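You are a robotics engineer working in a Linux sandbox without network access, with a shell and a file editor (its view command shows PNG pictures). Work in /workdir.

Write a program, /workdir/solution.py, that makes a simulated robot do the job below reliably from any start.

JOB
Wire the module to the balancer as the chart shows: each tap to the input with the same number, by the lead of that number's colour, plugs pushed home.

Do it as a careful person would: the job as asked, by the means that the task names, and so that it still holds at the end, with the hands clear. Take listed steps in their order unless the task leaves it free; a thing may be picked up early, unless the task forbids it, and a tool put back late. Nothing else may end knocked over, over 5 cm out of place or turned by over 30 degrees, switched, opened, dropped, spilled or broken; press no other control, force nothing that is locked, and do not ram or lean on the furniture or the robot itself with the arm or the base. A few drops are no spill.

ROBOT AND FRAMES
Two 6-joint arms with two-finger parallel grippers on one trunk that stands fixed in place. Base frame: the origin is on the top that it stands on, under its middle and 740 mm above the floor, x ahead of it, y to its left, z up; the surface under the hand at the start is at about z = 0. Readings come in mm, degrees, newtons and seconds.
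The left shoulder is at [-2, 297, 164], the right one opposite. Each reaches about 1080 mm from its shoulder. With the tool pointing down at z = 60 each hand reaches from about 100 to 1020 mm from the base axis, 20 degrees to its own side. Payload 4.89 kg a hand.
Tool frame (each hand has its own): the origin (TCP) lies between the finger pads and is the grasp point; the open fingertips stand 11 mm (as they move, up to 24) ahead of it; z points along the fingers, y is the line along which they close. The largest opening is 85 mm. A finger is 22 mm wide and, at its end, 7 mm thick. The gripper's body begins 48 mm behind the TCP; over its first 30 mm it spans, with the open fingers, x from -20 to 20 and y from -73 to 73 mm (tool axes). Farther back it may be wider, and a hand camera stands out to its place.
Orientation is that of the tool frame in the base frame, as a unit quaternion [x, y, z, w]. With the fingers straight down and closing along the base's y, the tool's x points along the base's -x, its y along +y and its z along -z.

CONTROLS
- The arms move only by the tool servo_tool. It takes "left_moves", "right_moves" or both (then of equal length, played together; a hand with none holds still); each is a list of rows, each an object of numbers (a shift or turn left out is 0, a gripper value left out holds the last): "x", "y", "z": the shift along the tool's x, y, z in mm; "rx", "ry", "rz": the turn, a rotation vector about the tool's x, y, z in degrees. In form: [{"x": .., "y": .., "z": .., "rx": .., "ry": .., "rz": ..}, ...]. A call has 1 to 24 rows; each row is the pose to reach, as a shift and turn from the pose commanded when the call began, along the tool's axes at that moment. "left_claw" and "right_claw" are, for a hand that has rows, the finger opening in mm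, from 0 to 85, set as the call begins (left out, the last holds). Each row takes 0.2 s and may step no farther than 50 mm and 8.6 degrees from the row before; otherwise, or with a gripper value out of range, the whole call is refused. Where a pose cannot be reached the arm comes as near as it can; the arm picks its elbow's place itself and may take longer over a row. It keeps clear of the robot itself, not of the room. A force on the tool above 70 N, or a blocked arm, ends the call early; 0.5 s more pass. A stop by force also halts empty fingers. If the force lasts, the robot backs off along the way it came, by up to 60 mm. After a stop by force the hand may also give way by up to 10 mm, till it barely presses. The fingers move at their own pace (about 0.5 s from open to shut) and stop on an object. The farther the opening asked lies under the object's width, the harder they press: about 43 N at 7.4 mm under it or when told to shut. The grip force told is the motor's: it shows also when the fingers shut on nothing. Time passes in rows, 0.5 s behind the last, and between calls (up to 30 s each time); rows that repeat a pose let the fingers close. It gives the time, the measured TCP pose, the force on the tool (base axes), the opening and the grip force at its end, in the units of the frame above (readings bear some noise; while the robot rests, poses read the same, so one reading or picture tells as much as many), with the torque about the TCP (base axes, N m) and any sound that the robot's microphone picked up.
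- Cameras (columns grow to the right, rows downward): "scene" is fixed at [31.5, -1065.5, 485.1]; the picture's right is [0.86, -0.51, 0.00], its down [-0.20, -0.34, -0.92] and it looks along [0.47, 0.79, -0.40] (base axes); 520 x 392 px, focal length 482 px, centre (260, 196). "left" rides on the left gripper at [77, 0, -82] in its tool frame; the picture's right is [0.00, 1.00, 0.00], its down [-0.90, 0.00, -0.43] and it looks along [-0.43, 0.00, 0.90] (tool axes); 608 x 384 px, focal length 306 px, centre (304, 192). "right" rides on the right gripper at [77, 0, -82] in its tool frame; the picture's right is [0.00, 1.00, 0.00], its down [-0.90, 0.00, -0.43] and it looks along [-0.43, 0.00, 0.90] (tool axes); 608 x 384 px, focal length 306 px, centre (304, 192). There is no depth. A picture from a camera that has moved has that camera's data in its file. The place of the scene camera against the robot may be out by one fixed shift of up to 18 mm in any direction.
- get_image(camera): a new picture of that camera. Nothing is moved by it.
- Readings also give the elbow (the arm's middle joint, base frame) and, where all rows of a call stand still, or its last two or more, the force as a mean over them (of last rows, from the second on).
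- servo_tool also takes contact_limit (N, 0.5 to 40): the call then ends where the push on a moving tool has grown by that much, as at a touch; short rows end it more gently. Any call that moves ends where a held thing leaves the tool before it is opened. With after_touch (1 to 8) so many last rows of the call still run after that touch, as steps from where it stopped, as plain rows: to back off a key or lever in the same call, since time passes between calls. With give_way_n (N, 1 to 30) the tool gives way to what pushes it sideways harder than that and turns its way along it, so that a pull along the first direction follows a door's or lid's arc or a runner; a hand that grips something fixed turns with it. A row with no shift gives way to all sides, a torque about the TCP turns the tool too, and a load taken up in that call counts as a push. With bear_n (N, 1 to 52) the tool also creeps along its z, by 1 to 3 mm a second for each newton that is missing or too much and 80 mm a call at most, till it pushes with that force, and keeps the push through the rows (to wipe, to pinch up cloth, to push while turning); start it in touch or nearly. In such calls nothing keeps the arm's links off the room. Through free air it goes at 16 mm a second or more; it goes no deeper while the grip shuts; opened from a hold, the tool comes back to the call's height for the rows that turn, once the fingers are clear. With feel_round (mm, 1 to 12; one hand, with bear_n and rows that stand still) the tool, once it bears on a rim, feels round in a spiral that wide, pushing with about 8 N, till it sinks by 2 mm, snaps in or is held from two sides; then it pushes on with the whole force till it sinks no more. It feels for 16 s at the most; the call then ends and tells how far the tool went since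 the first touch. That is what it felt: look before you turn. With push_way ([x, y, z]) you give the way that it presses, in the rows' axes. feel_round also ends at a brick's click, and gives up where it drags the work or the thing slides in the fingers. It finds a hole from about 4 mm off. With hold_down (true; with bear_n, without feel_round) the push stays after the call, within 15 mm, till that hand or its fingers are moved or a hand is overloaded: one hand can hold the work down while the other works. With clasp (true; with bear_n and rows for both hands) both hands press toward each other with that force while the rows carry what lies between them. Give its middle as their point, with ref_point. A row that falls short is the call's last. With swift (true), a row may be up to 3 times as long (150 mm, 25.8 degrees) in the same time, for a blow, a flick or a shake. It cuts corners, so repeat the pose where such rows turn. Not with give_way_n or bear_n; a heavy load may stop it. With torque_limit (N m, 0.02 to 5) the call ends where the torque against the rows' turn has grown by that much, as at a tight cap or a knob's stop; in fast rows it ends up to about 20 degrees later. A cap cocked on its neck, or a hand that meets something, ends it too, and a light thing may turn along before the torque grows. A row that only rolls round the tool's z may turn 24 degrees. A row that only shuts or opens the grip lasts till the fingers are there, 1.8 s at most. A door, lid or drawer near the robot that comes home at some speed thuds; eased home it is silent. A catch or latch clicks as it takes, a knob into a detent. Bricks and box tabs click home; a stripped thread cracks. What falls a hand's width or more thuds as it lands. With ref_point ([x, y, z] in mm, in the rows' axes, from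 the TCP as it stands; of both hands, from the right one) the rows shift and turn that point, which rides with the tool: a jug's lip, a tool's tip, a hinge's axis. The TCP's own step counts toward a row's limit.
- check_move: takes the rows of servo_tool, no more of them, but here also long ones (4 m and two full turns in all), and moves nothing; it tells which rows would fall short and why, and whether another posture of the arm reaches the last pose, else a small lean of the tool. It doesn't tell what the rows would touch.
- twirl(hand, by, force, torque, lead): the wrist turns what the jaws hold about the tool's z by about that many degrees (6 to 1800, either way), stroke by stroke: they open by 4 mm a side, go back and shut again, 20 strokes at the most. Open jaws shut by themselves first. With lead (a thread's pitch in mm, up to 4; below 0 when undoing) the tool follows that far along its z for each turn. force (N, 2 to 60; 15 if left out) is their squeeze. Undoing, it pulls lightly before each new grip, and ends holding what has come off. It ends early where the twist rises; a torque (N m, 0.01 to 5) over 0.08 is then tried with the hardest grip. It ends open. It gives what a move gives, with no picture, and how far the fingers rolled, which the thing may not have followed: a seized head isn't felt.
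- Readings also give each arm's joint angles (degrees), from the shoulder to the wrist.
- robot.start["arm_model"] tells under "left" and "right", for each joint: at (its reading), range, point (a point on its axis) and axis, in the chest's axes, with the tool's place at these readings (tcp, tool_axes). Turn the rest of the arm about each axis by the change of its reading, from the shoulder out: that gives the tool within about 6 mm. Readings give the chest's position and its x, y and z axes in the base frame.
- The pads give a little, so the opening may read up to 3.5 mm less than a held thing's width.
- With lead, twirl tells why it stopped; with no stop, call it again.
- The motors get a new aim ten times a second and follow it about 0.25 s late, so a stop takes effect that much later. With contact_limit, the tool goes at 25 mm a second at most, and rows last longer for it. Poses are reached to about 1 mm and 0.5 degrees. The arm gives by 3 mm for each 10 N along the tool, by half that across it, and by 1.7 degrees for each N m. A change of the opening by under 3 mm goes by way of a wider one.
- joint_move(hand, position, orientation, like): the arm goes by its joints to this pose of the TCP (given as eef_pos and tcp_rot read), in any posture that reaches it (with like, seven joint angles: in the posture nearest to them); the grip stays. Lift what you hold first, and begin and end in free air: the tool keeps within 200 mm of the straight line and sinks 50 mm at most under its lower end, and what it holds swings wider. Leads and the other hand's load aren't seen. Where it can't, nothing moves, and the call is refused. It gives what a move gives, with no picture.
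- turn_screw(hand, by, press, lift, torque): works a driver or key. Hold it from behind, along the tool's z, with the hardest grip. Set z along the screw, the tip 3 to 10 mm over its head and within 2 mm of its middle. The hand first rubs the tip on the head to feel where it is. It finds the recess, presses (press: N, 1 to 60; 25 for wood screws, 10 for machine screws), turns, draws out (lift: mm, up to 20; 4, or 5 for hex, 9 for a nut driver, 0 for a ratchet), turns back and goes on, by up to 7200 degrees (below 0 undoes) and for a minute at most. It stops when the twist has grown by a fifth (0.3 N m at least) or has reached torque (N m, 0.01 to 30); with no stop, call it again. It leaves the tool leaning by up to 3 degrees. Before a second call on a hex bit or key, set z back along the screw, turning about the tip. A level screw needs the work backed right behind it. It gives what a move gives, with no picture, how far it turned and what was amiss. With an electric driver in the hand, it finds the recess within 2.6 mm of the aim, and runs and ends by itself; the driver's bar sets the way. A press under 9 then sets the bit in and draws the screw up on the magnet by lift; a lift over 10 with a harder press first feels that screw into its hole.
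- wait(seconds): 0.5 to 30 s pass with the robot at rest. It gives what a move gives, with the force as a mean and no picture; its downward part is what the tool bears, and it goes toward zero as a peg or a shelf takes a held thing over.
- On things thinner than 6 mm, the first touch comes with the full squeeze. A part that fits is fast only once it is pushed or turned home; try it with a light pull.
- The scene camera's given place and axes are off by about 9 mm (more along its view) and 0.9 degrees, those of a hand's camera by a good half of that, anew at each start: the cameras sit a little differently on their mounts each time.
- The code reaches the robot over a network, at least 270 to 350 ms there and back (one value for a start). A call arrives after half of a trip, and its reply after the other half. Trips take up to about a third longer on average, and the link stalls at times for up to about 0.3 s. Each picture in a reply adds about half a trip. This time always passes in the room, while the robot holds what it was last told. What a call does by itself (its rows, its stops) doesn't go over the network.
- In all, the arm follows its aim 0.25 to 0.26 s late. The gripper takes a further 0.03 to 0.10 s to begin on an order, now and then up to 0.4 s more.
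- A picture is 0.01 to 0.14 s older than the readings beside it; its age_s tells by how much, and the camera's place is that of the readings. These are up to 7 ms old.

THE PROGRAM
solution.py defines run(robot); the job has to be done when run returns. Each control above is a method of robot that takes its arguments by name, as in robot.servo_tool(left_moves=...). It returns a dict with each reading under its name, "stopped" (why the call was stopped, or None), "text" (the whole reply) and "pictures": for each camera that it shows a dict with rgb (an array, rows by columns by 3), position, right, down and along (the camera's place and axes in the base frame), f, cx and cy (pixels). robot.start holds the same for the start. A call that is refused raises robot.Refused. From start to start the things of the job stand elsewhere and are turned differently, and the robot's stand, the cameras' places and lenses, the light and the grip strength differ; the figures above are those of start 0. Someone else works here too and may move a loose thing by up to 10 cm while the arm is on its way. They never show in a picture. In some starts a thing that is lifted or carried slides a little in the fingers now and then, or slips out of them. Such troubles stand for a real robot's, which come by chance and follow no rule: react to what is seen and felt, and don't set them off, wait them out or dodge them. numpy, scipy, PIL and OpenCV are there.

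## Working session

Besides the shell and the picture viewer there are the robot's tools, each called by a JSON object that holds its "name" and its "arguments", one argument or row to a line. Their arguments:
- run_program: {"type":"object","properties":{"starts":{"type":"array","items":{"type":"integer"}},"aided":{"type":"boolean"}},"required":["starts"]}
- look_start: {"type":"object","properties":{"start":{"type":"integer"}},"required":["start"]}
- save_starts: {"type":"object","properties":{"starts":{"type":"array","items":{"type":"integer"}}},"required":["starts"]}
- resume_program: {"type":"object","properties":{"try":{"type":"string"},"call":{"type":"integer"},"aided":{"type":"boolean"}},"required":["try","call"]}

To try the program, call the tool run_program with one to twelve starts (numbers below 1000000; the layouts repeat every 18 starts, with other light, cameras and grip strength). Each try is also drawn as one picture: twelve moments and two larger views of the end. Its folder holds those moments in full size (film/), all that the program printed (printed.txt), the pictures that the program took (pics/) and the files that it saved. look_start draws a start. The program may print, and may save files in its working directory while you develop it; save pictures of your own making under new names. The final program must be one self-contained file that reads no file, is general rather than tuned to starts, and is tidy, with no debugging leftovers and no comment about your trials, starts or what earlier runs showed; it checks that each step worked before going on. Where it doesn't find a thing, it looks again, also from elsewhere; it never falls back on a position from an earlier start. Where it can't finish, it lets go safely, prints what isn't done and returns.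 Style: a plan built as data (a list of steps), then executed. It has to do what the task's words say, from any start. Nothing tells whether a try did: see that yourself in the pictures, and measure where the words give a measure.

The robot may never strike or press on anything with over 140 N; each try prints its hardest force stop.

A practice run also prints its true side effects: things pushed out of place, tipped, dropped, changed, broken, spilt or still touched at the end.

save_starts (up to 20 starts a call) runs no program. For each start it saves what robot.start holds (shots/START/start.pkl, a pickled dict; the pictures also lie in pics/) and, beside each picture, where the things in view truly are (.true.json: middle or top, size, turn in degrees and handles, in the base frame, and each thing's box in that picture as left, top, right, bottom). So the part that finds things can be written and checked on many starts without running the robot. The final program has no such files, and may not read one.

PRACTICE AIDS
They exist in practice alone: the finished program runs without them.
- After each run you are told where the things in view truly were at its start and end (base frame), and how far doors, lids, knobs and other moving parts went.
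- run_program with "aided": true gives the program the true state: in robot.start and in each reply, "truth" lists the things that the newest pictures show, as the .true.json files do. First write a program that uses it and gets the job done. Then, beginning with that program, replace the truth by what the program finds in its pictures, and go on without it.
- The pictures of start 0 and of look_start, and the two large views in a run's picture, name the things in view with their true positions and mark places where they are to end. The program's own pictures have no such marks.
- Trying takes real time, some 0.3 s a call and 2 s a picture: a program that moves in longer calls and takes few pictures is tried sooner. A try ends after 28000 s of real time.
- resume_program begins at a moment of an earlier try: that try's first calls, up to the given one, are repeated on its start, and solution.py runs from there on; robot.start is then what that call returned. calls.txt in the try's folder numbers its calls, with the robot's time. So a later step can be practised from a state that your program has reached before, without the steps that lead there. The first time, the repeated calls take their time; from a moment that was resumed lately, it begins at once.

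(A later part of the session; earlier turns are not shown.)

{"name": "run_program", "arguments": {
  "starts": [74,75,77,80,81,82,83,84,85,87,89]
}}

```text
start 74: the program ran to its end; ended at 4301 s after 1899 calls; force stops 0; side effects: none; picture: runs/035_start74/film.png
truly, at the start (base frame, mm): black lead middle [402.0, 141.0, 15.0]; black plug middle [530.0, 90.0, 7.0], turned 61.0 degrees; brown lead middle [255.0, 162.0, 5.0]; brown plug middle [373.0, 85.0, 10.0], turned 92.0 degrees; brown plug middle [103.0, 160.0, 7.0], turned -22.0 degrees; red lead middle [407.0, 64.0, 13.0]; red plug middle [538.0, -7.0, 8.0], turned 161.0 degrees; red plug middle [303.0, 39.0, 7.0], turned 160.0 degrees; orange lead middle [314.0, 104.0, 19.0]; orange plug middle [480.0, 59.0, 31.0], turned 90.0 degrees; orange plug middle [215.0, 50.0, 12.0], turned -87.0 degrees; yellow lead middle [413.0, -466.0, 24.0]; yellow plug middle [543.0, -459.0, 7.0], turned 5.0 degrees; green lead middle [275.0, -349.0, 42.0]; green plug middle [326.0, -285.0, 8.0], turned -173.0 degrees; blue lead middle [329.0, -660.0, 5.0]
truly, at the end (base frame, mm): black lead middle [372.0, -34.0, 46.0]; black plug middle [443.0, -98.0, 107.0], turned 78.0 degrees; brown lead middle [342.0, -53.0, 92.0]; brown plug middle [445.0, -129.0, 107.0], turned 38.0 degrees; red lead middle [459.0, -71.0, 90.0]; red plug middle [447.0, -160.0, 107.0], turned 43.0 degrees; red plug middle [507.0, -15.0, 25.0], turned -164.0 degrees; orange lead middle [388.0, -184.0, 80.0]; orange plug middle [450.0, -191.0, 108.0], turned -138.0 degrees; battery module middle [466.0, -205.0, 50.0], turned -86.0 degrees; wiring chart middle [681.0, -125.0, 133.0], turned -89.0 degrees
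dev time limit

start 75: the program ran to its end; ended at 4303 s after 1908 calls; force stops 0; side effects: none; picture: runs/035_start75/film.png
truly, at the start (base frame, mm): black lead middle [446.0, 332.0, 22.0]; black plug middle [564.0, 306.0, 7.0], turned -160.0 degrees; black plug middle [260.0, 301.0, 31.0], turned 90.0 degrees; brown lead middle [403.0, 402.0, 8.0]; brown plug middle [485.0, 419.0, 8.0], turned 7.0 degrees; brown plug middle [260.0, 343.0, 31.0], turned 90.0 degrees; red lead middle [424.0, 182.0, 4.0]; red plug middle [487.0, 171.0, 10.0], turned -26.0 degrees; red plug middle [343.0, 79.0, 7.0], turned 68.0 degrees; orange lead middle [401.0, 321.0, 15.0]; orange plug middle [545.0, 285.0, 7.0], turned -176.0 degrees; orange plug middle [260.0, 259.0, 31.0], turned 89.0 degrees; yellow lead middle [406.0, -256.0, 21.0]; yellow plug middle [531.0, -272.0, 7.0], turned -167.0 degrees; yellow plug middle [223.0, -257.0, 14.0], turned -60.0 degrees; green lead middle [377.0, -213.0, 21.0]
truly, at the end (base frame, mm): black lead middle [350.0, 161.0, 43.0]; black plug middle [275.0, 108.0, 62.0], turned -49.0 degrees; black plug middle [457.0, 108.0, 107.0], turned -155.0 degrees; brown lead middle [361.0, 79.0, 72.0]; brown plug middle [351.0, 163.0, 12.0], turned -16.0 degrees; brown plug middle [458.0, 77.0, 107.0], turned -76.0 degrees; red lead middle [340.0, 41.0, 87.0]; red plug middle [275.0, 46.0, 62.0], turned -26.0 degrees; red plug middle [458.0, 46.0, 107.0], turned -116.0 degrees; orange lead middle [331.0, -53.0, 67.0]; orange plug middle [392.0, -43.0, 8.0], turned 85.0 degrees; orange plug middle [275.0, 78.0, 63.0], turned 47.0 degrees; yellow lead middle [519.0, -102.0, 73.0]; yellow plug middle [535.0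, -196.0, 7.0], turned 124.0 degrees; yellow plug middle [458.0, -16.0, 107.0], turned -38.0 degrees; green lead middle [353.0, -112.0, 79.0]
dev time limit

start 77: the program ran to its end; ended at 4301 s after 1949 calls; force stops 0; side effects: none; picture: runs/035_start77/film.png
truly, at the start (base frame, mm): black lead middle [320.0, 410.0, 12.0]; black plug middle [430.0, 351.0, 31.0], turned 90.0 degrees; black plug middle [210.0, 351.0, 31.0], turned 90.0 degrees; brown lead middle [383.0, 424.0, 10.0]; brown plug middle [490.0, 370.0, 7.0], turned -149.0 degrees; brown plug middle [210.0, 393.0, 31.0], turned 90.0 degrees; red lead middle [367.0, 302.0, 18.0]; red plug middle [359.0, 233.0, 8.0], turned -35.0 degrees; red plug middle [263.0, 280.0, 7.0], turned 25.0 degrees; orange lead middle [370.0, 322.0, 18.0]; orange plug middle [504.0, 297.0, 7.0], turned -111.0 degrees; orange plug middle [210.0, 309.0, 31.0], turned 90.0 degrees; yellow lead middle [271.0, -248.0, 21.0]; yellow plug middle [430.0, -209.0, 31.0], turned 90.0 degrees; yellow plug middle [131.0, -208.0, 7.0], turned -20.0 degrees; green lead middle [272.0, -205.0, 20.0]
truly, at the end (base frame, mm): black lead middle [361.0, 184.0, 63.0]; black plug middle [225.0, 159.0, 64.0], turned -73.0 degrees; black plug middle [422.0, 138.0, 107.0], turned -92.0 degrees; brown lead middle [330.0, 191.0, 70.0]; brown plug middle [422.0, 107.0, 107.0], turned 37.0 degrees; brown plug middle [225.0, 128.0, 63.0], turned 142.0 degrees; red lead middle [353.0, 148.0, 72.0]; red plug middle [225.0, 97.0, 62.0], turned -35.0 degrees; red plug middle [421.0, 76.0, 107.0], turned -143.0 degrees; orange lead middle [304.0, 46.0, 78.0]; orange plug middle [225.0, 66.0, 62.0], turned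 -35.0 degrees; orange plug middle [421.0, 45.0, 107.0], turned -143.0 degrees; yellow lead middle [311.0, -53.0, 82.0]; yellow plug middle [225.0, 34.0, 63.0], turned -158.0 degrees; yellow plug middle [421.0, 14.0, 107.0], turned -34.0 degrees; green lead middle [292.0, -50.0, 79.0]
dev time limit

start 80: the program ran to its end; ended at 3556 s after 1629 calls; force stops 0; side effects: none; picture: runs/035_start80/film.png
truly, at the start (base frame, mm): black lead middle [384.0, 354.0, 13.0]; black plug middle [516.0, 309.0, 17.0], turned 27.0 degrees; black plug middle [260.0, 301.0, 31.0], turned 90.0 degrees; brown lead middle [366.0, 348.0, 12.0]; brown plug middle [482.0, 400.0, 9.0], turned -32.0 degrees; brown plug middle [186.0, 292.0, 8.0], turned 9.0 degrees; red lead middle [434.0, 221.0, 11.0]; red plug middle [530.0, 183.0, 7.0], turned -115.0 degrees; red plug middle [392.0, 196.0, 7.0], turned 104.0 degrees; orange lead middle [395.0, 260.0, 24.0]; orange plug middle [543.0, 282.0, 7.0], turned -169.0 degrees; orange plug middle [228.0, 237.0, 25.0], turned 0.0 degrees; yellow lead middle [418.0, -312.0, 23.0]; yellow plug middle [543.0, -281.0, 7.0], turned -149.0 degrees; yellow plug middle [260.0, -259.0, 31.0], turned 90.0 degrees; green lead middle [437.0, -207.0, 29.0]
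truly, at the end (base frame, mm): black lead middle [353.0, 145.0, 53.0]; black plug middle [275.0, 108.0, 62.0], turned -14.0 degrees; black plug middle [432.0, 130.0, 107.0], turned -113.0 degrees; brown lead middle [365.0, 111.0, 99.0]; brown plug middle [275.0, 78.0, 62.0], turned 37.0 degrees; brown plug middle [434.0, 99.0, 107.0], turned -146.0 degrees; red lead middle [365.0, 126.0, 93.0]; red plug middle [437.0, 68.0, 107.0], turned 39.0 degrees; red plug middle [275.0, 46.0, 62.0], turned 142.0 degrees; orange lead middle [355.0, 108.0, 96.0]; orange plug middle [275.0, 15.0, 62.0], turned -48.0 degrees; orange plug middle [439.0, 37.0, 107.0], turned -164.0 degrees; yellow lead middle [374.0, -82.0, 91.0]; yellow plug middle [442.0, 6.0, 107.0], turned 150.0 degrees; yellow plug middle [275.0, -15.0, 62.0], turned 35.0 degrees; green lead middle [387.0, -87.0, 87.0]
All eight leads are wired.

start 81: the program ran to its end; ended at 3665 s after 1694 calls; force stops 0; side effects: none; picture: runs/035_start81/film.png
truly, at the start (base frame, mm): black lead middle [336.0, 245.0, 16.0]; black plug middle [480.0, 201.0, 31.0], turned 90.0 degrees; black plug middle [191.0, 181.0, 8.0], turned 30.0 degrees; brown lead middle [247.0, 227.0, 16.0]; brown plug middle [363.0, 125.0, 10.0], turned 128.0 degrees; red lead middle [359.0, 116.0, 24.0]; red plug middle [523.0, 122.0, 8.0], turned 126.0 degrees; orange lead middle [370.0, 218.0, 12.0]; orange plug middle [480.0, 159.0, 31.0], turned 90.0 degrees; orange plug middle [260.0, 159.0, 31.0], turned 90.0 degrees; yellow lead middle [370.0, -418.0, 12.0]; yellow plug middle [480.0, -359.0, 31.0], turned 90.0 degrees; yellow plug middle [260.0, -359.0, 31.0], turned 90.0 degrees; green lead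 middle [416.0, -284.0, 18.0]; green plug middle [568.0, -338.0, 7.0], turned 108.0 degrees; green plug middle [316.0, -262.0, 7.0], turned -39.0 degrees
truly, at the end (base frame, mm): black lead middle [369.0, 59.0, 52.0]; black plug middle [275.0, 9.0, 62.0], turned -35.0 degrees; black plug middle [448.0, 20.0, 107.0], turned -129.0 degrees; brown lead middle [361.0, 52.0, 65.0]; brown plug middle [275.0, -22.0, 62.0], turned -34.0 degrees; brown plug middle [445.0, -11.0, 107.0], turned -150.0 degrees; red lead middle [368.0, -39.0, 51.0]; red plug middle [443.0, -42.0, 107.0], turned 27.0 degrees; red plug middle [275.0, -53.0, 62.0], turned 148.0 degrees; orange lead middle [350.0, 8.0, 86.0]; orange plug middle [440.0, -72.0, 107.0], turned 28.0 degrees; orange plug middle [275.0, -85.0, 62.0], turned 145.0 degrees; yellow lead middle [345.0, -87.0, 69.0]; yellow plug middle [275.0, -115.0, 62.0], turned -146.0 degrees; yellow plug middle [437.0, -103.0, 107.0], turned -40.0 degrees; green lead middle [404.0, -199.0, 82.0]
All eight leads are wired.

start 82: the program ran to its end; ended at 4306 s after 2145 calls; force stops 0; side effects: tap lead blue a is still touched; tap lead blue is still touched; picture: runs/035_start82/film.png
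truly, at the start (base frame, mm): black lead middle [307.0, 293.0, 17.0]; black plug middle [480.0, 251.0, 31.0], turned 90.0 degrees; black plug middle [207.0, 272.0, 7.0], turned 8.0 degrees; brown lead middle [335.0, 355.0, 8.0]; brown plug middle [480.0, 293.0, 31.0], turned 90.0 degrees; brown plug middle [174.0, 324.0, 7.0], turned 31.0 degrees; red lead middle [295.0, 122.0, 13.0]; red plug middle [392.0, 122.0, 7.0], turned -76.0 degrees; red plug middle [174.0, 77.0, 8.0], turned -16.0 degrees; orange lead middle [330.0, 215.0, 14.0]; orange plug middle [480.0, 209.0, 31.0], turned 90.0 degrees; orange plug middle [211.0, 197.0, 8.0], turned -81.0 degrees; yellow lead middle [329.0, -323.0, 17.0]; yellow plug middle [480.0, -309.0, 31.0], turned 90.0 degrees; yellow plug middle [217.0, -283.0, 8.0], turned 60.0 degrees; green lead middle [290.0, -238.0, 15.0]
truly, at the end (base frame, mm): black lead middle [398.0, 108.0, 42.0]; black plug middle [275.0, 59.0, 62.0], turned -36.0 degrees; black plug middle [462.0, 53.0, 107.0], turned -164.0 degrees; brown lead middle [377.0, 16.0, 59.0]; brown plug middle [275.0, 28.0, 62.0], turned -38.0 degrees; brown plug middle [455.0, 23.0, 107.0], turned -158.0 degrees; red lead middle [379.0, -22.0, 88.0]; red plug middle [275.0, -4.0, 62.0], turned -36.0 degrees; red plug middle [448.0, -7.0, 107.0], turned -162.0 degrees; orange lead middle [377.0, 40.0, 121.0]; orange plug middle [441.0, -38.0, 107.0], turned 20.0 degrees; orange plug middle [275.0, -34.0, 62.0], turned 144.0 degrees; yellow lead middle [353.0, -131.0, 67.0]; yellow plug middle [275.0, -65.0, 62.0], turned -146.0 degrees; yellow plug middle [435.0, -68.0, 107.0], turned -48.0 degrees; green lead middle [376.0, -166.0, 81.0]
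dev time limit

start 83: the program ran to its end; ended at 3157 s after 1498 calls; force stops 0; side effects: none; picture: runs/035_start83/film.png
truly, at the start (base frame, mm): black lead middle [328.0, 351.0, 19.0]; black plug middle [480.0, 301.0, 31.0], turned 90.0 degrees; black plug middle [236.0, 304.0, 31.0], turned -118.0 degrees; brown lead middle [368.0, 382.0, 11.0]; brown plug middle [531.0, 303.0, 8.0], turned -158.0 degrees; brown plug middle [243.0, 411.0, 7.0], turned 120.0 degrees; red lead middle [356.0, 226.0, 8.0]; red plug middle [375.0, 155.0, 7.0], turned -167.0 degrees; orange lead middle [343.0, 249.0, 17.0]; orange plug middle [504.0, 254.0, 31.0], turned 94.0 degrees; orange plug middle [237.0, 234.0, 31.0], turned -19.0 degrees; yellow lead middle [302.0, -283.0, 22.0]; yellow plug middle [480.0, -259.0, 31.0], turned 90.0 degrees; yellow plug middle [199.0, -285.0, 7.0], turned -9.0 degrees; green lead middle [274.0, -51.0, 36.0]; green plug middle [344.0, -49.0, 7.0], turned 176.0 degrees
truly, at the end (base frame, mm): black lead middle [391.0, 177.0, 45.0]; black plug middle [275.0, 108.0, 62.0], turned -35.0 degrees; black plug middle [444.0, 126.0, 107.0], turned -141.0 degrees; brown lead middle [370.0, 109.0, 53.0]; brown plug middle [275.0, 77.0, 62.0], turned -35.0 degrees; brown plug middle [444.0, 95.0, 107.0], turned -144.0 degrees; red lead middle [337.0, 136.0, 97.0]; red plug middle [444.0, 64.0, 107.0], turned 38.0 degrees; red plug middle [275.0, 46.0, 62.0], turned 146.0 degrees; orange lead middle [340.0, 97.0, 73.0]; orange plug middle [275.0, 15.0, 62.0], turned -34.0 degrees; orange plug middle [444.0, 33.0, 107.0], turned -148.0 degrees; yellow lead middle [388.0, -60.0, 98.0]; yellow plug middle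 [275.0, -15.0, 62.0], turned -146.0 degrees; yellow plug middle [444.0, 2.0, 107.0], turned 35.0 degrees; green lead middle [363.0, -112.0, 58.0]
All eight leads are wired.

start 84: the program ran to its end; ended at 3093 s after 1404 calls; force stops 0; side effects: none; picture: runs/035_start84/film.png
truly, at the start (base frame, mm): black lead middle [298.0, 507.0, 17.0]; black plug middle [480.0, 501.0, 31.0], turned 90.0 degrees; black plug middle [190.0, 524.0, 8.0], turned -157.0 degrees; brown lead middle [354.0, 637.0, 5.0]; brown plug middle [526.0, 622.0, 7.0], turned 152.0 degrees; brown plug middle [211.0, 621.0, 7.0], turned -74.0 degrees; red lead middle [301.0, 458.0, 12.0]; red plug middle [371.0, 375.0, 7.0], turned 145.0 degrees; red plug middle [176.0, 407.0, 7.0], turned 4.0 degrees; orange lead middle [311.0, 468.0, 21.0]; orange plug middle [480.0, 459.0, 31.0], turned 90.0 degrees; orange plug middle [214.0, 466.0, 9.0], turned -91.0 degrees; yellow lead middle [314.0, -86.0, 22.0]; yellow plug middle [480.0, -59.0, 31.0], turned 90.0 degrees; yellow plug middle [184.0, -62.0, 7.0], turned 83.0 degrees; green lead middle [333.0, 35.0, 23.0]
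truly, at the end (base frame, mm): black lead middle [363.0, 338.0, 60.0]; black plug middle [275.0, 309.0, 62.0], turned -28.0 degrees; black plug middle [435.0, 289.0, 107.0], turned -140.0 degrees; brown lead middle [346.0, 297.0, 56.0]; brown plug middle [275.0, 277.0, 62.0], turned 36.0 degrees; brown plug middle [440.0, 258.0, 107.0], turned -137.0 degrees; red lead middle [340.0, 316.0, 78.0]; red plug middle [444.0, 227.0, 107.0], turned 42.0 degrees; red plug middle [275.0, 246.0, 62.0], turned 161.0 degrees; orange lead middle [359.0, 158.0, 76.0]; orange plug middle [449.0, 197.0, 107.0], turned -27.0 degrees; orange plug middle [275.0, 215.0, 62.0], turned -42.0 degrees; yellow lead middle [383.0, 116.0, 89.0]; yellow plug middle [275.0, 185.0, 62.0], turned -146.0 degrees; yellow plug middle [453.0, 166.0, 107.0], turned -27.0 degrees; green lead middle [390.0, 80.0, 94.0]
All eight leads are wired.

start 85: the program ran to its end; ended at 3568 s after 1686 calls; force stops 0; side effects: none; picture: runs/035_start85/film.png
truly, at the start (base frame, mm): black lead middle [426.0, 313.0, 18.0]; black plug middle [547.0, 286.0, 7.0], turned -98.0 degrees; black plug middle [260.0, 301.0, 31.0], turned 90.0 degrees; brown lead middle [417.0, 423.0, 4.0]; brown plug middle [572.0, 387.0, 7.0], turned 139.0 degrees; brown plug middle [278.0, 388.0, 7.0], turned -46.0 degrees; red lead middle [437.0, 268.0, 13.0]; red plug middle [540.0, 191.0, 7.0], turned 89.0 degrees; red plug middle [336.0, 198.0, 7.0], turned 13.0 degrees; orange lead middle [398.0, 323.0, 15.0]; orange plug middle [523.0, 260.0, 14.0], turned 2.0 degrees; orange plug middle [260.0, 259.0, 31.0], turned 90.0 degrees; yellow lead middle [474.0, -250.0, 14.0]; yellow plug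 middle [613.0, -328.0, 7.0], turned -132.0 degrees; yellow plug middle [339.0, -197.0, 12.0], turned 78.0 degrees; green lead middle [364.0, -210.0, 10.0]
truly, at the end (base frame, mm): black lead middle [325.0, 106.0, 69.0]; black plug middle [275.0, 108.0, 62.0], turned -35.0 degrees; black plug middle [445.0, 116.0, 107.0], turned -137.0 degrees; brown lead middle [367.0, 59.0, 64.0]; brown plug middle [275.0, 77.0, 62.0], turned -34.0 degrees; brown plug middle [446.0, 85.0, 107.0], turned -140.0 degrees; red lead middle [377.0, 31.0, 70.0]; red plug middle [275.0, 46.0, 62.0], turned -36.0 degrees; red plug middle [447.0, 54.0, 107.0], turned -139.0 degrees; orange lead middle [355.0, 16.0, 50.0]; orange plug middle [275.0, 15.0, 62.0], turned -36.0 degrees; orange plug middle [449.0, 23.0, 107.0], turned -141.0 degrees; yellow lead middle [404.0, -60.0, 96.0]; yellow plug middle [450.0, -7.0, 107.0], turned 36.0 degrees; yellow plug middle [275.0, -15.0, 62.0], turned 35.0 degrees; green lead middle [376.0, -78.0, 63.0]
All eight leads are wired.

start 87: the program ran to its end; ended at 3546 s after 1660 calls; force stops 0; side effects: none; picture: runs/035_start87/film.png
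truly, at the start (base frame, mm): black lead middle [224.0, 165.0, 13.0]; black plug middle [396.0, 229.0, 7.0], turned -170.0 degrees; brown lead middle [327.0, 370.0, 15.0]; brown plug middle [213.0, 352.0, 8.0], turned -11.0 degrees; red lead middle [369.0, 238.0, 15.0]; red plug middle [223.0, 220.0, 16.0], turned -88.0 degrees; orange lead middle [359.0, 261.0, 23.0]; orange plug middle [196.0, 244.0, 7.0], turned 76.0 degrees; yellow lead middle [294.0, -254.0, 22.0]; yellow plug middle [480.0, -259.0, 31.0], turned 90.0 degrees; yellow plug middle [169.0, -256.0, 7.0], turned -41.0 degrees; green lead middle [310.0, -224.0, 15.0]; green plug middle [428.0, -230.0, 7.0], turned -79.0 degrees; green plug middle [187.0, -142.0, 7.0], turned 9.0 degrees; blue lead middle [346.0, -425.0, 8.0]; blue plug middle [480.0, -343.0, 31.0], turned 90.0 degrees
truly, at the end (base frame, mm): black lead middle [373.0, 180.0, 74.0]; black plug middle [275.0, 108.0, 62.0], turned -35.0 degrees; black plug middle [445.0, 129.0, 107.0], turned -133.0 degrees; brown lead middle [349.0, 143.0, 61.0]; brown plug middle [275.0, 77.0, 62.0], turned 34.0 degrees; brown plug middle [444.0, 98.0, 107.0], turned -149.0 degrees; red lead middle [375.0, 107.0, 90.0]; red plug middle [275.0, 46.0, 62.0], turned -35.0 degrees; red plug middle [443.0, 67.0, 107.0], turned -146.0 degrees; orange lead middle [351.0, 88.0, 91.0]; orange plug middle [442.0, 36.0, 107.0], turned 33.0 degrees; orange plug middle [275.0, 15.0, 62.0], turned 146.0 degrees; yellow lead middle [378.0, -81.0, 84.0]; yellow plug middle [275.0, -15.0, 62.0], turned -145.0 degrees; yellow plug middle [441.0, 5.0, 107.0], turned -38.0 degrees; green lead middle [353.0, -114.0, 60.0]
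All eight leads are wired.

start 89: the program ran to its end; ended at 3476 s after 1753 calls; force stops 0; side effects: none; picture: runs/035_start89/film.png
truly, at the start (base frame, mm): black lead middle [356.0, 278.0, 15.0]; black plug middle [496.0, 241.0, 8.0], turned -139.0 degrees; black plug middle [210.0, 251.0, 31.0], turned 90.0 degrees; brown lead middle [366.0, 370.0, 16.0]; brown plug middle [460.0, 376.0, 7.0], turned -25.0 degrees; brown plug middle [204.0, 341.0, 7.0], turned -82.0 degrees; red lead middle [441.0, 205.0, 14.0]; red plug middle [576.0, 232.0, 7.0], turned 82.0 degrees; red plug middle [359.0, 147.0, 8.0], turned -63.0 degrees; orange lead middle [400.0, 190.0, 21.0]; orange plug middle [517.0, 206.0, 8.0], turned -15.0 degrees; orange plug middle [210.0, 209.0, 31.0], turned 90.0 degrees; yellow lead middle [376.0, -309.0, 17.0]; yellow plug middle [523.0, -259.0, 7.0], turned 151.0 degrees; yellow plug middle [210.0, -309.0, 31.0], turned 90.0 degrees; green lead middle [411.0, -191.0, 15.0]
truly, at the end (base frame, mm): black lead middle [251.0, 56.0, 87.0]; black plug middle [225.0, 59.0, 62.0], turned 24.0 degrees; black plug middle [337.0, 34.0, 107.0], turned -112.0 degrees; brown lead middle [287.0, 57.0, 51.0]; brown plug middle [225.0, 28.0, 62.0], turned -34.0 degrees; brown plug middle [346.0, 4.0, 107.0], turned -130.0 degrees; red lead middle [294.0, 2.0, 103.0]; red plug middle [355.0, -26.0, 107.0], turned 51.0 degrees; red plug middle [225.0, -4.0, 62.0], turned 94.0 degrees; orange lead middle [294.0, -57.0, 81.0]; orange plug middle [364.0, -55.0, 107.0], turned 51.0 degrees; orange plug middle [225.0, -35.0, 62.0], turned 146.0 degrees; yellow lead middle [284.0, -128.0, 73.0]; yellow plug middle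 [225.0, -66.0, 62.0], turned -144.0 degrees; yellow plug middle [373.0, -85.0, 107.0], turned -18.0 degrees; green lead middle [320.0, -166.0, 52.0]
All eight leads are wired.
```

```bash
cd /workdir && echo 035 > cur && cat sl.sh lg.py && for s in 74 75 77 80 81 82 83 84 85 87 89; do echo "== $s"; grep -c . runs/035_start$s/log.txt; grep "TROUBLE" runs/035_start$s/log.txt | sed 's/^[0-9#]* *//' | sed 's/[0-9.]* mm/N mm/' | grep -v "TROUBLE in connect\|TROUBLE in clear" | sort | uniq -c | sort -rn | head -12; done
```

```text
F='noway|study|light|connect $|!! |lift|hand_over|receive|gauge|held .* (pin|top)| free $|locate|leant|press|row [0-9]+: LIMIT|module|label|comes up False'
python3 lg.py $1 $2 $3 | grep -v -E "$F" | sed -E 's/\[[0-9, ]+\] \[/[/; s/ anchor.*//; s/ wound.*//; s/ te .*//; s/#[0-9]+//; s/PRINT wire lead .://; s/ merit//; s/ open [0-9]+//; s/ lead 0\.[0-9]+//; s/the held thing left the tool/SLIP/' | cut -c1-110
import sys,re,glob
f=glob.glob(f'/workdir/runs/*{sys.argv[1]}/log.txt')[0]; a,b=(int(sys.argv[2]),int(sys.argv[3])) if len(sys.argv)>3 else (0,1e9)
last=""
for l in open(f):
    m=re.match(r'(\d+)#',l)
    if not m or not a<=int(m[1])<=b or 'TROUBLE in connect' in l and '-c' not in sys.argv and last==l.split(' : ')[-1]: continue
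    last=l.split(' : ')[-1]
    l=re.sub(r'\s+',' ',l).replace('[ ','[').replace(' ]',']').replace('Socket(box=','').replace('number=','').replace('stopped in row','row').replace(' (left hand)','').replace(' (right hand)','').replace('TROUBLE in','!!').replace('tip moved','tip').replace('true-est','te').replace('anchor None','').replace("'",'')
    l=re.sub(r'(?<![\d.])(-?\d{2,})\.\d*',r'\1',l)
    print(l[:200])
== 74
643
      2 TROUBLE in seize : the fingers shut to N mm
      2 TROUBLE in insert : a lead keeps the plug from going home
      1 TROUBLE in seize : the fingers met something on the way in
      1 TROUBLE in put_down : there is no way to lay the plug down
== 75
923
      3 TROUBLE in put_down : the left hand was stopped on its way
      2 TROUBLE in tow : the left hand was stopped on its way
      2 TROUBLE in locate : no loose plug of it was found
      1 TROUBLE in tow : the right hand was stopped on its way
      1 TROUBLE in seize : the fingers met something on the way in
      1 TROUBLE in receive : the other hand cannot reach the plug
      1 TROUBLE in put_down : the right hand was stopped on its way
      1 TROUBLE in insert : the right hand was stopped on its way
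      1 TROUBLE in insert : the left hand was stopped on its way
      1 TROUBLE in insert : a lead keeps the plug from going home
      1 TROUBLE in hand_over : the plug could not be handed over
      1 TROUBLE in hand_over : the left hand was stopped on its way
== 77
760
      9 TROUBLE in seize : the fingers met something on the way in
      5 TROUBLE in free : the fingers met something on the way in
      3 TROUBLE in hand_over : the left hand was stopped on its way
      2 TROUBLE in seize : the fingers shut to N mm
      2 TROUBLE in put_down : the left hand was stopped on its way
      1 TROUBLE in lift : the plug slipped in the left hand
      1 TROUBLE in free : the fingers shut to N mm
== 80
609
      4 TROUBLE in seize : the fingers shut to N mm
      4 TROUBLE in seize : the fingers met something on the way in
      3 TROUBLE in put_down : the left hand was stopped on its way
      2 TROUBLE in receive : the plug is not seen in the hand
      2 TROUBLE in hand_over : the plug is not seen in the hand
      1 TROUBLE in hand_over : the left hand was stopped on its way
== 81
633
      4 TROUBLE in seize : the fingers met something on the way in
      1 TROUBLE in seize : the fingers shut to N mm
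      1 TROUBLE in locate : no loose plug of it was found
      1 TROUBLE in lift : the plug slipped in the right hand
== 82
900
      3 TROUBLE in seize : the fingers shut to N mm
      3 TROUBLE in put_down : the right hand was stopped on its way
      2 TROUBLE in seize : the fingers met something on the way in
      2 TROUBLE in receive : the other hand did not get hold of the plug
      1 TROUBLE in study : no hand can get a close look
      1 TROUBLE in receive : the plug slipped in the right hand
      1 TROUBLE in receive : the other hand cannot reach the plug
      1 TROUBLE in insert : a lead keeps the plug from going home
      1 TROUBLE in hand_over : the right hand was stopped on its way
      1 TROUBLE in hand_over : the plug slipped in the right hand
      1 TROUBLE in hand_over : the left hand was stopped on its way
== 83
553
      2 TROUBLE in seize : the fingers met something on the way in
      2 TROUBLE in put_down : the right hand was stopped on its way
      1 TROUBLE in seize : the left hand was stopped on its way
      1 TROUBLE in seize : the fingers shut to N mm
== 84
508
      3 TROUBLE in put_down : there is no way to lay the plug down
      1 TROUBLE in put_down : the right hand was stopped on its way
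== 85
590
      2 TROUBLE in seize : the fingers shut to N mm
      1 TROUBLE in put_down : the right hand was stopped on its way
== 87
582
      2 TROUBLE in seize : the fingers shut to N mm
      1 TROUBLE in seize : the fingers met something on the way in
      1 TROUBLE in hand_over : the right hand was stopped on its way
== 89
625
      2 TROUBLE in seize : the fingers met something on the way in
      2 TROUBLE in put_down : the left hand was stopped on its way
      1 TROUBLE in seize : the left hand finds no clear way
      1 TROUBLE in receive : the plug slipped in the left hand
      1 TROUBLE in hand_over : the plug slipped in the left hand
```

```bash
cd /workdir && sh sl.sh 035_start75 0 4400 | cut -c1-170 | grep -v "clear =====\|  fit \|study\|choice\| lift\|gauge\|receive\|  held\|hand_over$" | head -330
```

```text
81 fit red [333 81 6.] q 0.94 pin z 0.04 boot z -0.06 root 120 
81 connect red None 
81 seize pin left 2.77 slant 0.0
101 put_down [370 271 3.] 
151 fit white [449 -327 9.8] q 0.77 pin z 0.08 boot z 0.44 root -5.52 
151 free white tug 0 
151 seize length right 18 slant 4.55
166 work_free [-13 -39 10] [0. 0. 1.] 0 True 49 F [0.6 -2.9 -4.1] 
174 . r [468 -317 71] F [0.6, 0.3, -1.0] w 40 row 8: SLIP 
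187 fit white [458 -318 41] q 0.36 pin z -0.43 boot z -0.81 root 0.67 
213 fit green [533 -181 6.4] q 0.83 pin z 0.05 boot z 0.15 root 27 
234 fit green [257 -153 8.1] q 0.71 pin z -0.15 boot z 0.12 root 26 
264 fit yellow [225 -249 11] q 0.53 pin z 0.28 boot z 0.36 root 0.59 
268 fit yellow [225 -249 10] q 0.58 pin z 0.3 boot z 0.19 root 0.08 
268 free yellow tug 0 
268 seize length right 10 slant 17
291 work_free [-17 17 6.4] [0. 0. 1.] 0 True 50 F [-1.9 3.1 1.] 
299 . r [250 -263 70] F [0.2, -0.3, -0.1] w 39 row 9: SLIP 
315 fit yellow [222 -251 18] q 0.69 pin z 0.62 boot z -0.09 root -0.72 
315 free yellow tug 1 
315 seize ends right 6.19 slant 40
339 work_free [-18 19 11] [0.9 -0. 0.4] 0 True 32 F [-0.4 2.5 4.] 
349 . r [288 -251 62] F [-0.4, -0.5, 0.0] w 21 heard: thud row 9: SLIP 
365 fit yellow [222 -251 21] q 0.69 pin z 0.64 boot z -0.28 root -0.65 
365 free yellow tug 2 
365 seize length right 16 slant 40
394 work_free [-17 20 9.6] [0.9 -0. 0.4] 0 False 50 F [-2.3 3.8 -3.] 
417 fit yellow [222 -252 19] q 0.66 pin z 0.75 boot z -0.22 root -0.68 
417 free yellow tug 3 
417 seize sides left 16 slant 35
436 work_free [-17 21 10] [0. 0. 1.] 0 True 13 F [0.7 2.2 -4.2] 
445 . l [241 -258 90] F [-0.6, 0.5, 0.5] w 3.9 row 16: SLIP 
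458 fit yellow [222 -260 27] q 0.66 pin z 0.69 boot z -0.66 root -1.2 
458 free yellow tug 4 
458 seize sides right 19 slant 16
496 work_free [-17 24 8.7] [0.9 -0. 0.4] 0 True 13 F [-0.9 -2.3 0.] 
507 . r [291 -265 71] F [0.2, -0.1, -0.5] w 3.1 row 19: SLIP 
522 fit yellow [226 -258 32] q 0.76 pin z -0.08 boot z -0.81 root 0.13 
522 free yellow tug 5 
522 seize sides right 20 slant 48
544 work_free [-18 24 6.8] [0. 0. 1.] 90 True 13 F [5.4 1. 2.8] 
552 . r [237 -254 74] F [0.4, 0.2, 0.4] w 4.5 row 13: SLIP 
570 fit yellow [222 -256 27] q 0.74 pin z -0.28 boot z -0.48 root 0.06 
570 free yellow tug 6 
570 seize sides left 16 slant 46
599 work_free [-16 22 6.4] [-0.7 0. 0.7] 0 True 13 F [6.3 4.4 5.8] 
631 fit yellow [224 -259 31] q 0.81 pin z -0.13 boot z -0.66 root 0.55 
631 free yellow tug 7 
631 seize length right 16 slant 7.28
664 work_free [-19 22 5.6] [0.7 -0. 0.7] 0 True 49 F [-1.3 4.5 0.8] 
671 comes up True w 49 
671 put_down [334 -344 3.] 
675 . r [267 -260 125] F [-0.5, 0.0, -0.5] w 43 row 7: SLIP 
675 PRINT clear lead 5: the right hand was stopped on its way 
675 give_up 
698 fit yellow [370 -236 14] q 0.73 pin z -0.39 boot z 0.22 root 72 
698 connect yellow None 
704 seize lead right -5.07 slant 0.0
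722 put_down [370 -384 3.] 
756 fit black [259 300 38] q 0.82 pin z -1.0 boot z -0.0 root 6.88 
756 seize top left 5.61 slant 0.09
809 pushed 0.21 snap 1 F 0.8 boot 125 winding 66 view 
832 fit black [557 308 6.] q 0.77 pin z 0.02 boot z 0.07 root 50 
836 fit black [557 307 6.1] q 0.8 pin z 0.01 boot z -0.04 root 51 
840 fit black [557 307 5.9] q 0.81 pin z 0.03 boot z -0.02 root 51 
840 connect black balancer, 0) 
840 seize body left -6.6 slant 1.37
858 put_down [610 295 3.] 
887 fit black [607 292 5.5] q 0.82 pin z 0.01 boot z 0.04 root 101 
887 connect black balancer, 0) 
887 seize pin left -0.93 slant 12
934 insert balancer, 0) 
979 pushed 0.29 snap 1 F 0.6 boot 39 winding 39 view 
1003 fit brown [259 342 39] q 0.68 pin z -1.0 boot z 0.03 root 8.14 
1003 connect brown balancer, 1) 
1003 seize top left 1.9 slant 2.46
1020 . l [258 341 70] F [-1.0, 0.2, 0.3] w 23 left hand out of reach, approached as far as the arm can: row 4 
1021 . l [258 341 70] F [0.1, -0.5, -0.6] w 23 left hand out of reach, approached as far as the arm can: row 2
1024  the fingers met something on the way in 
1052 fit brown [259 258 39] q 0.24 pin z -1.0 boot z 0.02 root 7.95 
1052 connect brown balancer, 1) 
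1052 seize top left 5.44 slant 1.12
1072 insert balancer, 1) 
1092 . r [71 47 460] F [-0.6, -0.7, -1.0] w 20 right hand out of reach, approached as far as the arm can: row 
1116 pushed 0.4 snap 1 F 2.3 boot 54 winding -39 view 
1137 fit brown [259 342 39] q 0.67 pin z -1.0 boot z 0.03 root 7.74 
1137 seize top left 2.14 slant 14
1199 . l [451 76 132] F [0.0, 0.1, 0.6] w 12 the left tool went since the first touch: [-0.1, 0.3, -6.6] heard
1201 pushed 0.22 snap 1 F 0.8 boot -179 winding 0 view 
1239 fit red [354 254 6.5] q 0.83 pin z 0.01 boot z 0.25 root 67 
1239 seize pin left 0.25 slant 13
1335 pushed 0.1 snap 1 F 2.3 boot 125 winding 48 view 
1362 fit red [478 187 7.2] q 0.62 pin z 0.02 boot z -0.09 root 24 
1370 fit red [478 187 7.9] q 0.67 pin z -0.01 boot z -0.3 root 24 
1370 connect red balancer, 2) 
1379 seize lead left -8.93 slant 28
1399 put_down [554 283 3.] 
1436 fit red [511 268 17] q 0.85 pin z 0.88 boot z 0.23 root 3.9 
1436 connect red balancer, 2) 
1448 seize lead left -7.42 slant 0.0
1460 put_down [334 275 3.] 
1502 fit red [347 266 7.2] q 0.72 pin z 0.03 boot z 0.25 root 61 
1502 connect red balancer, 2) 
1502 seize pin left 3.22 slant 0.0
1564 insert balancer, 2) 
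1604 pushed -0.29 snap 1 F 1.9 boot 54 winding 54 view 
1629 fit orange [321 57 62] q 0.73 pin z -0.03 boot z -0.23 root 145 
1629 connect orange balancer, 3) 
1629 seize pin left 1.37 slant 0.0
1675 . l [325 75 179] F [0.8, 0.3, 0.6] w 21 row 1: SLIP 
1677 insert balancer, 3) 
1683 put_down [334 279 3.] 
1704  the right hand was stopped on its way 
1727 fit orange [329 259 6.2] q 0.75 pin z 0.02 boot z 0.08 root 43 
1727 connect orange balancer, 3) 
1737 seize body left -10 slant 4.46
1756 put_down [402 279 3.] 
1791 fit orange [382 269 6.1] q 0.71 pin z 0.01 boot z -0.04 root 83 
1808 seize lead right -11 slant 28
1831 put_down [334 307 3.] 
1868 fit orange [330 275 7.1] q 0.81 pin z 0.04 boot z 0.24 root 52 
1868 connect orange balancer, 3) 
1868 seize pin left 3.28 slant 0.0
1923 insert balancer, 3) 
1942 . l [-22 -44 305] F [0.5, 0.3, -0.5] w 22 left hand out of reach, approached as far as the arm can: row 1
1969 pushed 0.3 snap 1 F 0.4 boot 54 winding 2 view 
1992 fit orange [278 81 76] q 0.24 pin z -0.66 boot z -0.74 root 124 
2043  no loose plug of it was found 
2043 seated_plug balancer, 3) 
2062 connect orange balancer, 3) 
2062 seize top left 4.7 slant 0.0
2084 . l [274 13 119] F [0.1, 0.3, -0.7] w 12 heard: pop 
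2084 tow [366 14 0.] 
2103 put_down [334 -272 3.] 
2143  the left hand was stopped on its way 
2163 fit orange [364 -252 9.] q 0.73 pin z -0.03 boot z -0.37 root 71 
2163 connect orange balancer, 3) 
2163 seize pin right 3.14 slant 0.0
2179 tow [366 14 0.] 
2206 insert balancer, 3) 
2211 put_down [590 291 3.] 
2231  the left hand was stopped on its way 
2231 give_up 
2262 fit orange [277 63 74] q 0.11 pin z -0.48 boot z -0.81 root 134 
2274 fit orange [562 70 21] q 0.68 pin z -0.58 boot z 0.71 root 134 
2293 seize lead left -12 slant 28
2314 put_down [386 267 3.] 
2372 fit orange [420 263 5.7] q 0.75 pin z 0.02 boot z 0.08 root 45 
2378 seize lead left -6.26 slant 0.0
2396 put_down [394 339 3.] 
2406 put_down [394 339 3.] 
2408  the left hand was stopped on its way 
2408 give_up 
2430 fit orange [405 275 6.2] q 0.76 pin z 0.01 boot z -0.15 root 34 
2430 seize pin left -0.87 slant 13
2514 pushed -0.0 snap 1 F 1.2 boot 125 winding 16 view 
2562 fit orange [404 39 117] q 0.02 pin z 0.62 boot z 0.38 root 199 
2585 fit orange [457 19 120] q 0.05 pin z -0.56 boot z -0.79 root 192 
2585  no loose plug of it was found 
2605 seize top left 3.12 slant 0.0
2622 . l [459 12 170] F [0.3, 0.4, 0.0] w 12 heard: pop 
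2622 tow [366 14 0.] 
2638 put_down [394 -272 3.] 
2678  the left hand was stopped on its way 
2698 fit orange [347 -262 8.5] q 0.72 pin z 0.02 boot z -0.43 root 57 
2698 seize pin right 2.44 slant 12
2712 tow [366 14 0.] 
2719 . r [316 -267 112] F [-0.9, -0.3, 0.1] w 0.1 row 2: SLIP 
2719  the right hand was stopped on its way 
2719 give_up 
2730 fit white [458 -317 42] q 0.63 pin z -0.41 boot z -0.84 root 0.6 
2733 fit white [458 -318 41] q 0.55 pin z -0.38 boot z -0.84 root 0.51 
2736 fit white [458 -318 41] q 0.6 pin z -0.39 boot z -0.85 root 0.23 
2736 free white tug 1 
2736 seize sides right 22 slant 23
2763 work_free [-12 -38 11] [0.9 -0. 0.4] 0 True 13 F [1.5 3.2 0.8] 
2770 comes up True w 13 
2770 put_down [402 271 3.] 
2834 fit white [400 266 19] q 0.75 pin z -0.55 boot z -0.72 root 49 
2834 seize top left -0.98 slant 31
2898 . l [448 -102 135] F [-4.0, 6.8, 21] w 12 heard: snap 
2898 pushed 0.23 snap 1 F 21 boot -34 winding -94 view 
2943 fit white [374 -60 5.9] q 0.62 pin z -0.01 boot z 0.16 root 173 
2943 connect white balancer, 7) 
2943 seize pin right 2.52 slant 0.0
2996 insert balancer, 7) 
3036 pushed 0.49 snap 1 F 1.4 boot -55 winding -55 view 
3056 fit blue [532 -427 5.8] q 0.85 pin z 0.01 boot z 0.04 root 58 
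3056 connect blue balancer, 6) 
3056 seize pin right 2.7 slant 0.0
3105 insert balancer, 6) 
3142 . r [274 -252 164] F [-0.4, 0.1, -0.2] w 85 right hand out of reach, approached as far as the arm can: ro
3166 pushed -0.41 snap 1 F 0.2 boot -54 winding 43 view 
3188 fit blue [295 -395 5.8] q 0.86 pin z 0.01 boot z 0.0 root 34 
3194 seize body left -7.81 slant 0.14
3213 put_down [334 -296 3.] 
3254 fit blue [351 -336 5.9] q 0.84 pin z 0.03 boot z 0.04 root 87 
3254 seize pin left 1.29 slant 0.0
3284 . l [354 -308 95] F [-0.2, -0.5, -1.3] w 0.2 row 2: SLIP 
3284  the left hand was stopped on its way 
3284 give_up 
3303 fit blue [355 -340 6.3] q 0.82 pin z 0.0 boot z -0.03 root 85 
3313 seize pin left -1.5 slant 12
3401 pushed 2.3 snap 0 F 3.6 boot -124 winding 56 view 331 
3449 pushed 2.6 snap 1 F 3.0 boot -124 winding 56 view 334 
3453 . r [458 -77 197] F [-0.5, -0.2, -0.7] w 12 heard: pop 
3486 pushed 3.2 snap 1 F 6.1 boot -54 winding 126 view 337 
3490 . r [458 -78 195] F [0.3, -0.6, -0.7] w 12 heard: pop 
3523 pushed 2.8 snap 1 F 3.9 boot 160 winding -18 view 340 
3528 . r [458 -77 197] F [-0.6, 0.0, -0.5] w 12 heard: pop 
3563 pushed 2.0 snap 1 F 6.0 boot 55 winding -124 view 343 
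3568 . r [459 -78 196] F [0.4, -0.2, -1.1] w 12 heard: pop 
3568 put_down [394 -284 3.] 
3601 connect white None 
3601 seize top right 4.48 slant 0.0
3616 . r [459 -108 163] F [0.3, 0.4, 0.8] w 12 heard: pop 
3616 put_down [406 -268 3.] 
3657 fit blue [401 -309 6.1] q 0.83 pin z 0.03 boot z 0.06 root 64 
3657 seize pin right -3.46 slant 19
3685 put_down [334 -272 3.] 
3705  the plug could not be handed over 
3722 fit blue [363 -294 5.6] q 0.83 pin z 0.04 boot z 0.03 root 67 
3722 seize pin right -1.91 slant 12
3794 pushed 0.5 snap 1 F -0.4 boot -124 winding 54 view 
3815 fit green [564 -156 5.3] q 0.83 pin z 0.02 boot z -0.0 root 56 
3815 seize pin right 2.28 slant 0.0
3899 pushed 0.1 snap 1 F 1.9 boot -124 winding 26 view 
3925 fit green [258 -159 9.8] q 0.89 pin z -0.21 boot z -0.16 root 26 
3925 connect green balancer, 5) 
3941 seize lead right -9.16 slant 28
3967 put_down [334 -272 3.] 
4022 fit green [335 -265 5.9] q 0.82 pin z 0.01 boot z -0.04 root 72 
4022 connect green balancer, 5) 
4022 seize pin right 3.32 slant 0.0
4069 insert balancer, 5) 
4105 pushed 0.3 snap 1 F 2.4 boot -55 winding -54 view 
4126 fit yellow [370 -367 13] q 0.75 pin z -0.35 boot z 0.28 root 71 
4135 seize lead right -5.67 slant 0.0
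4151 put_down [334 -304 3.] 
4184 fit yellow [342 -301 6.8] q 0.67 pin z 0.01 boot z 1.0 root 58 
4184 seize pin right 3.36 slant 0.0
4270 pushed 0.3 snap 1 F 0.0 boot -124 winding -66 view 
4295 fit yellow [526 -201 6.5] q 0.73 pin z 0.01 boot z -0.17 root 40 
4295 connect yellow balancer, 4) 
4303 PRINT dev time limit 
4303 cpu 434 MB 268 
```

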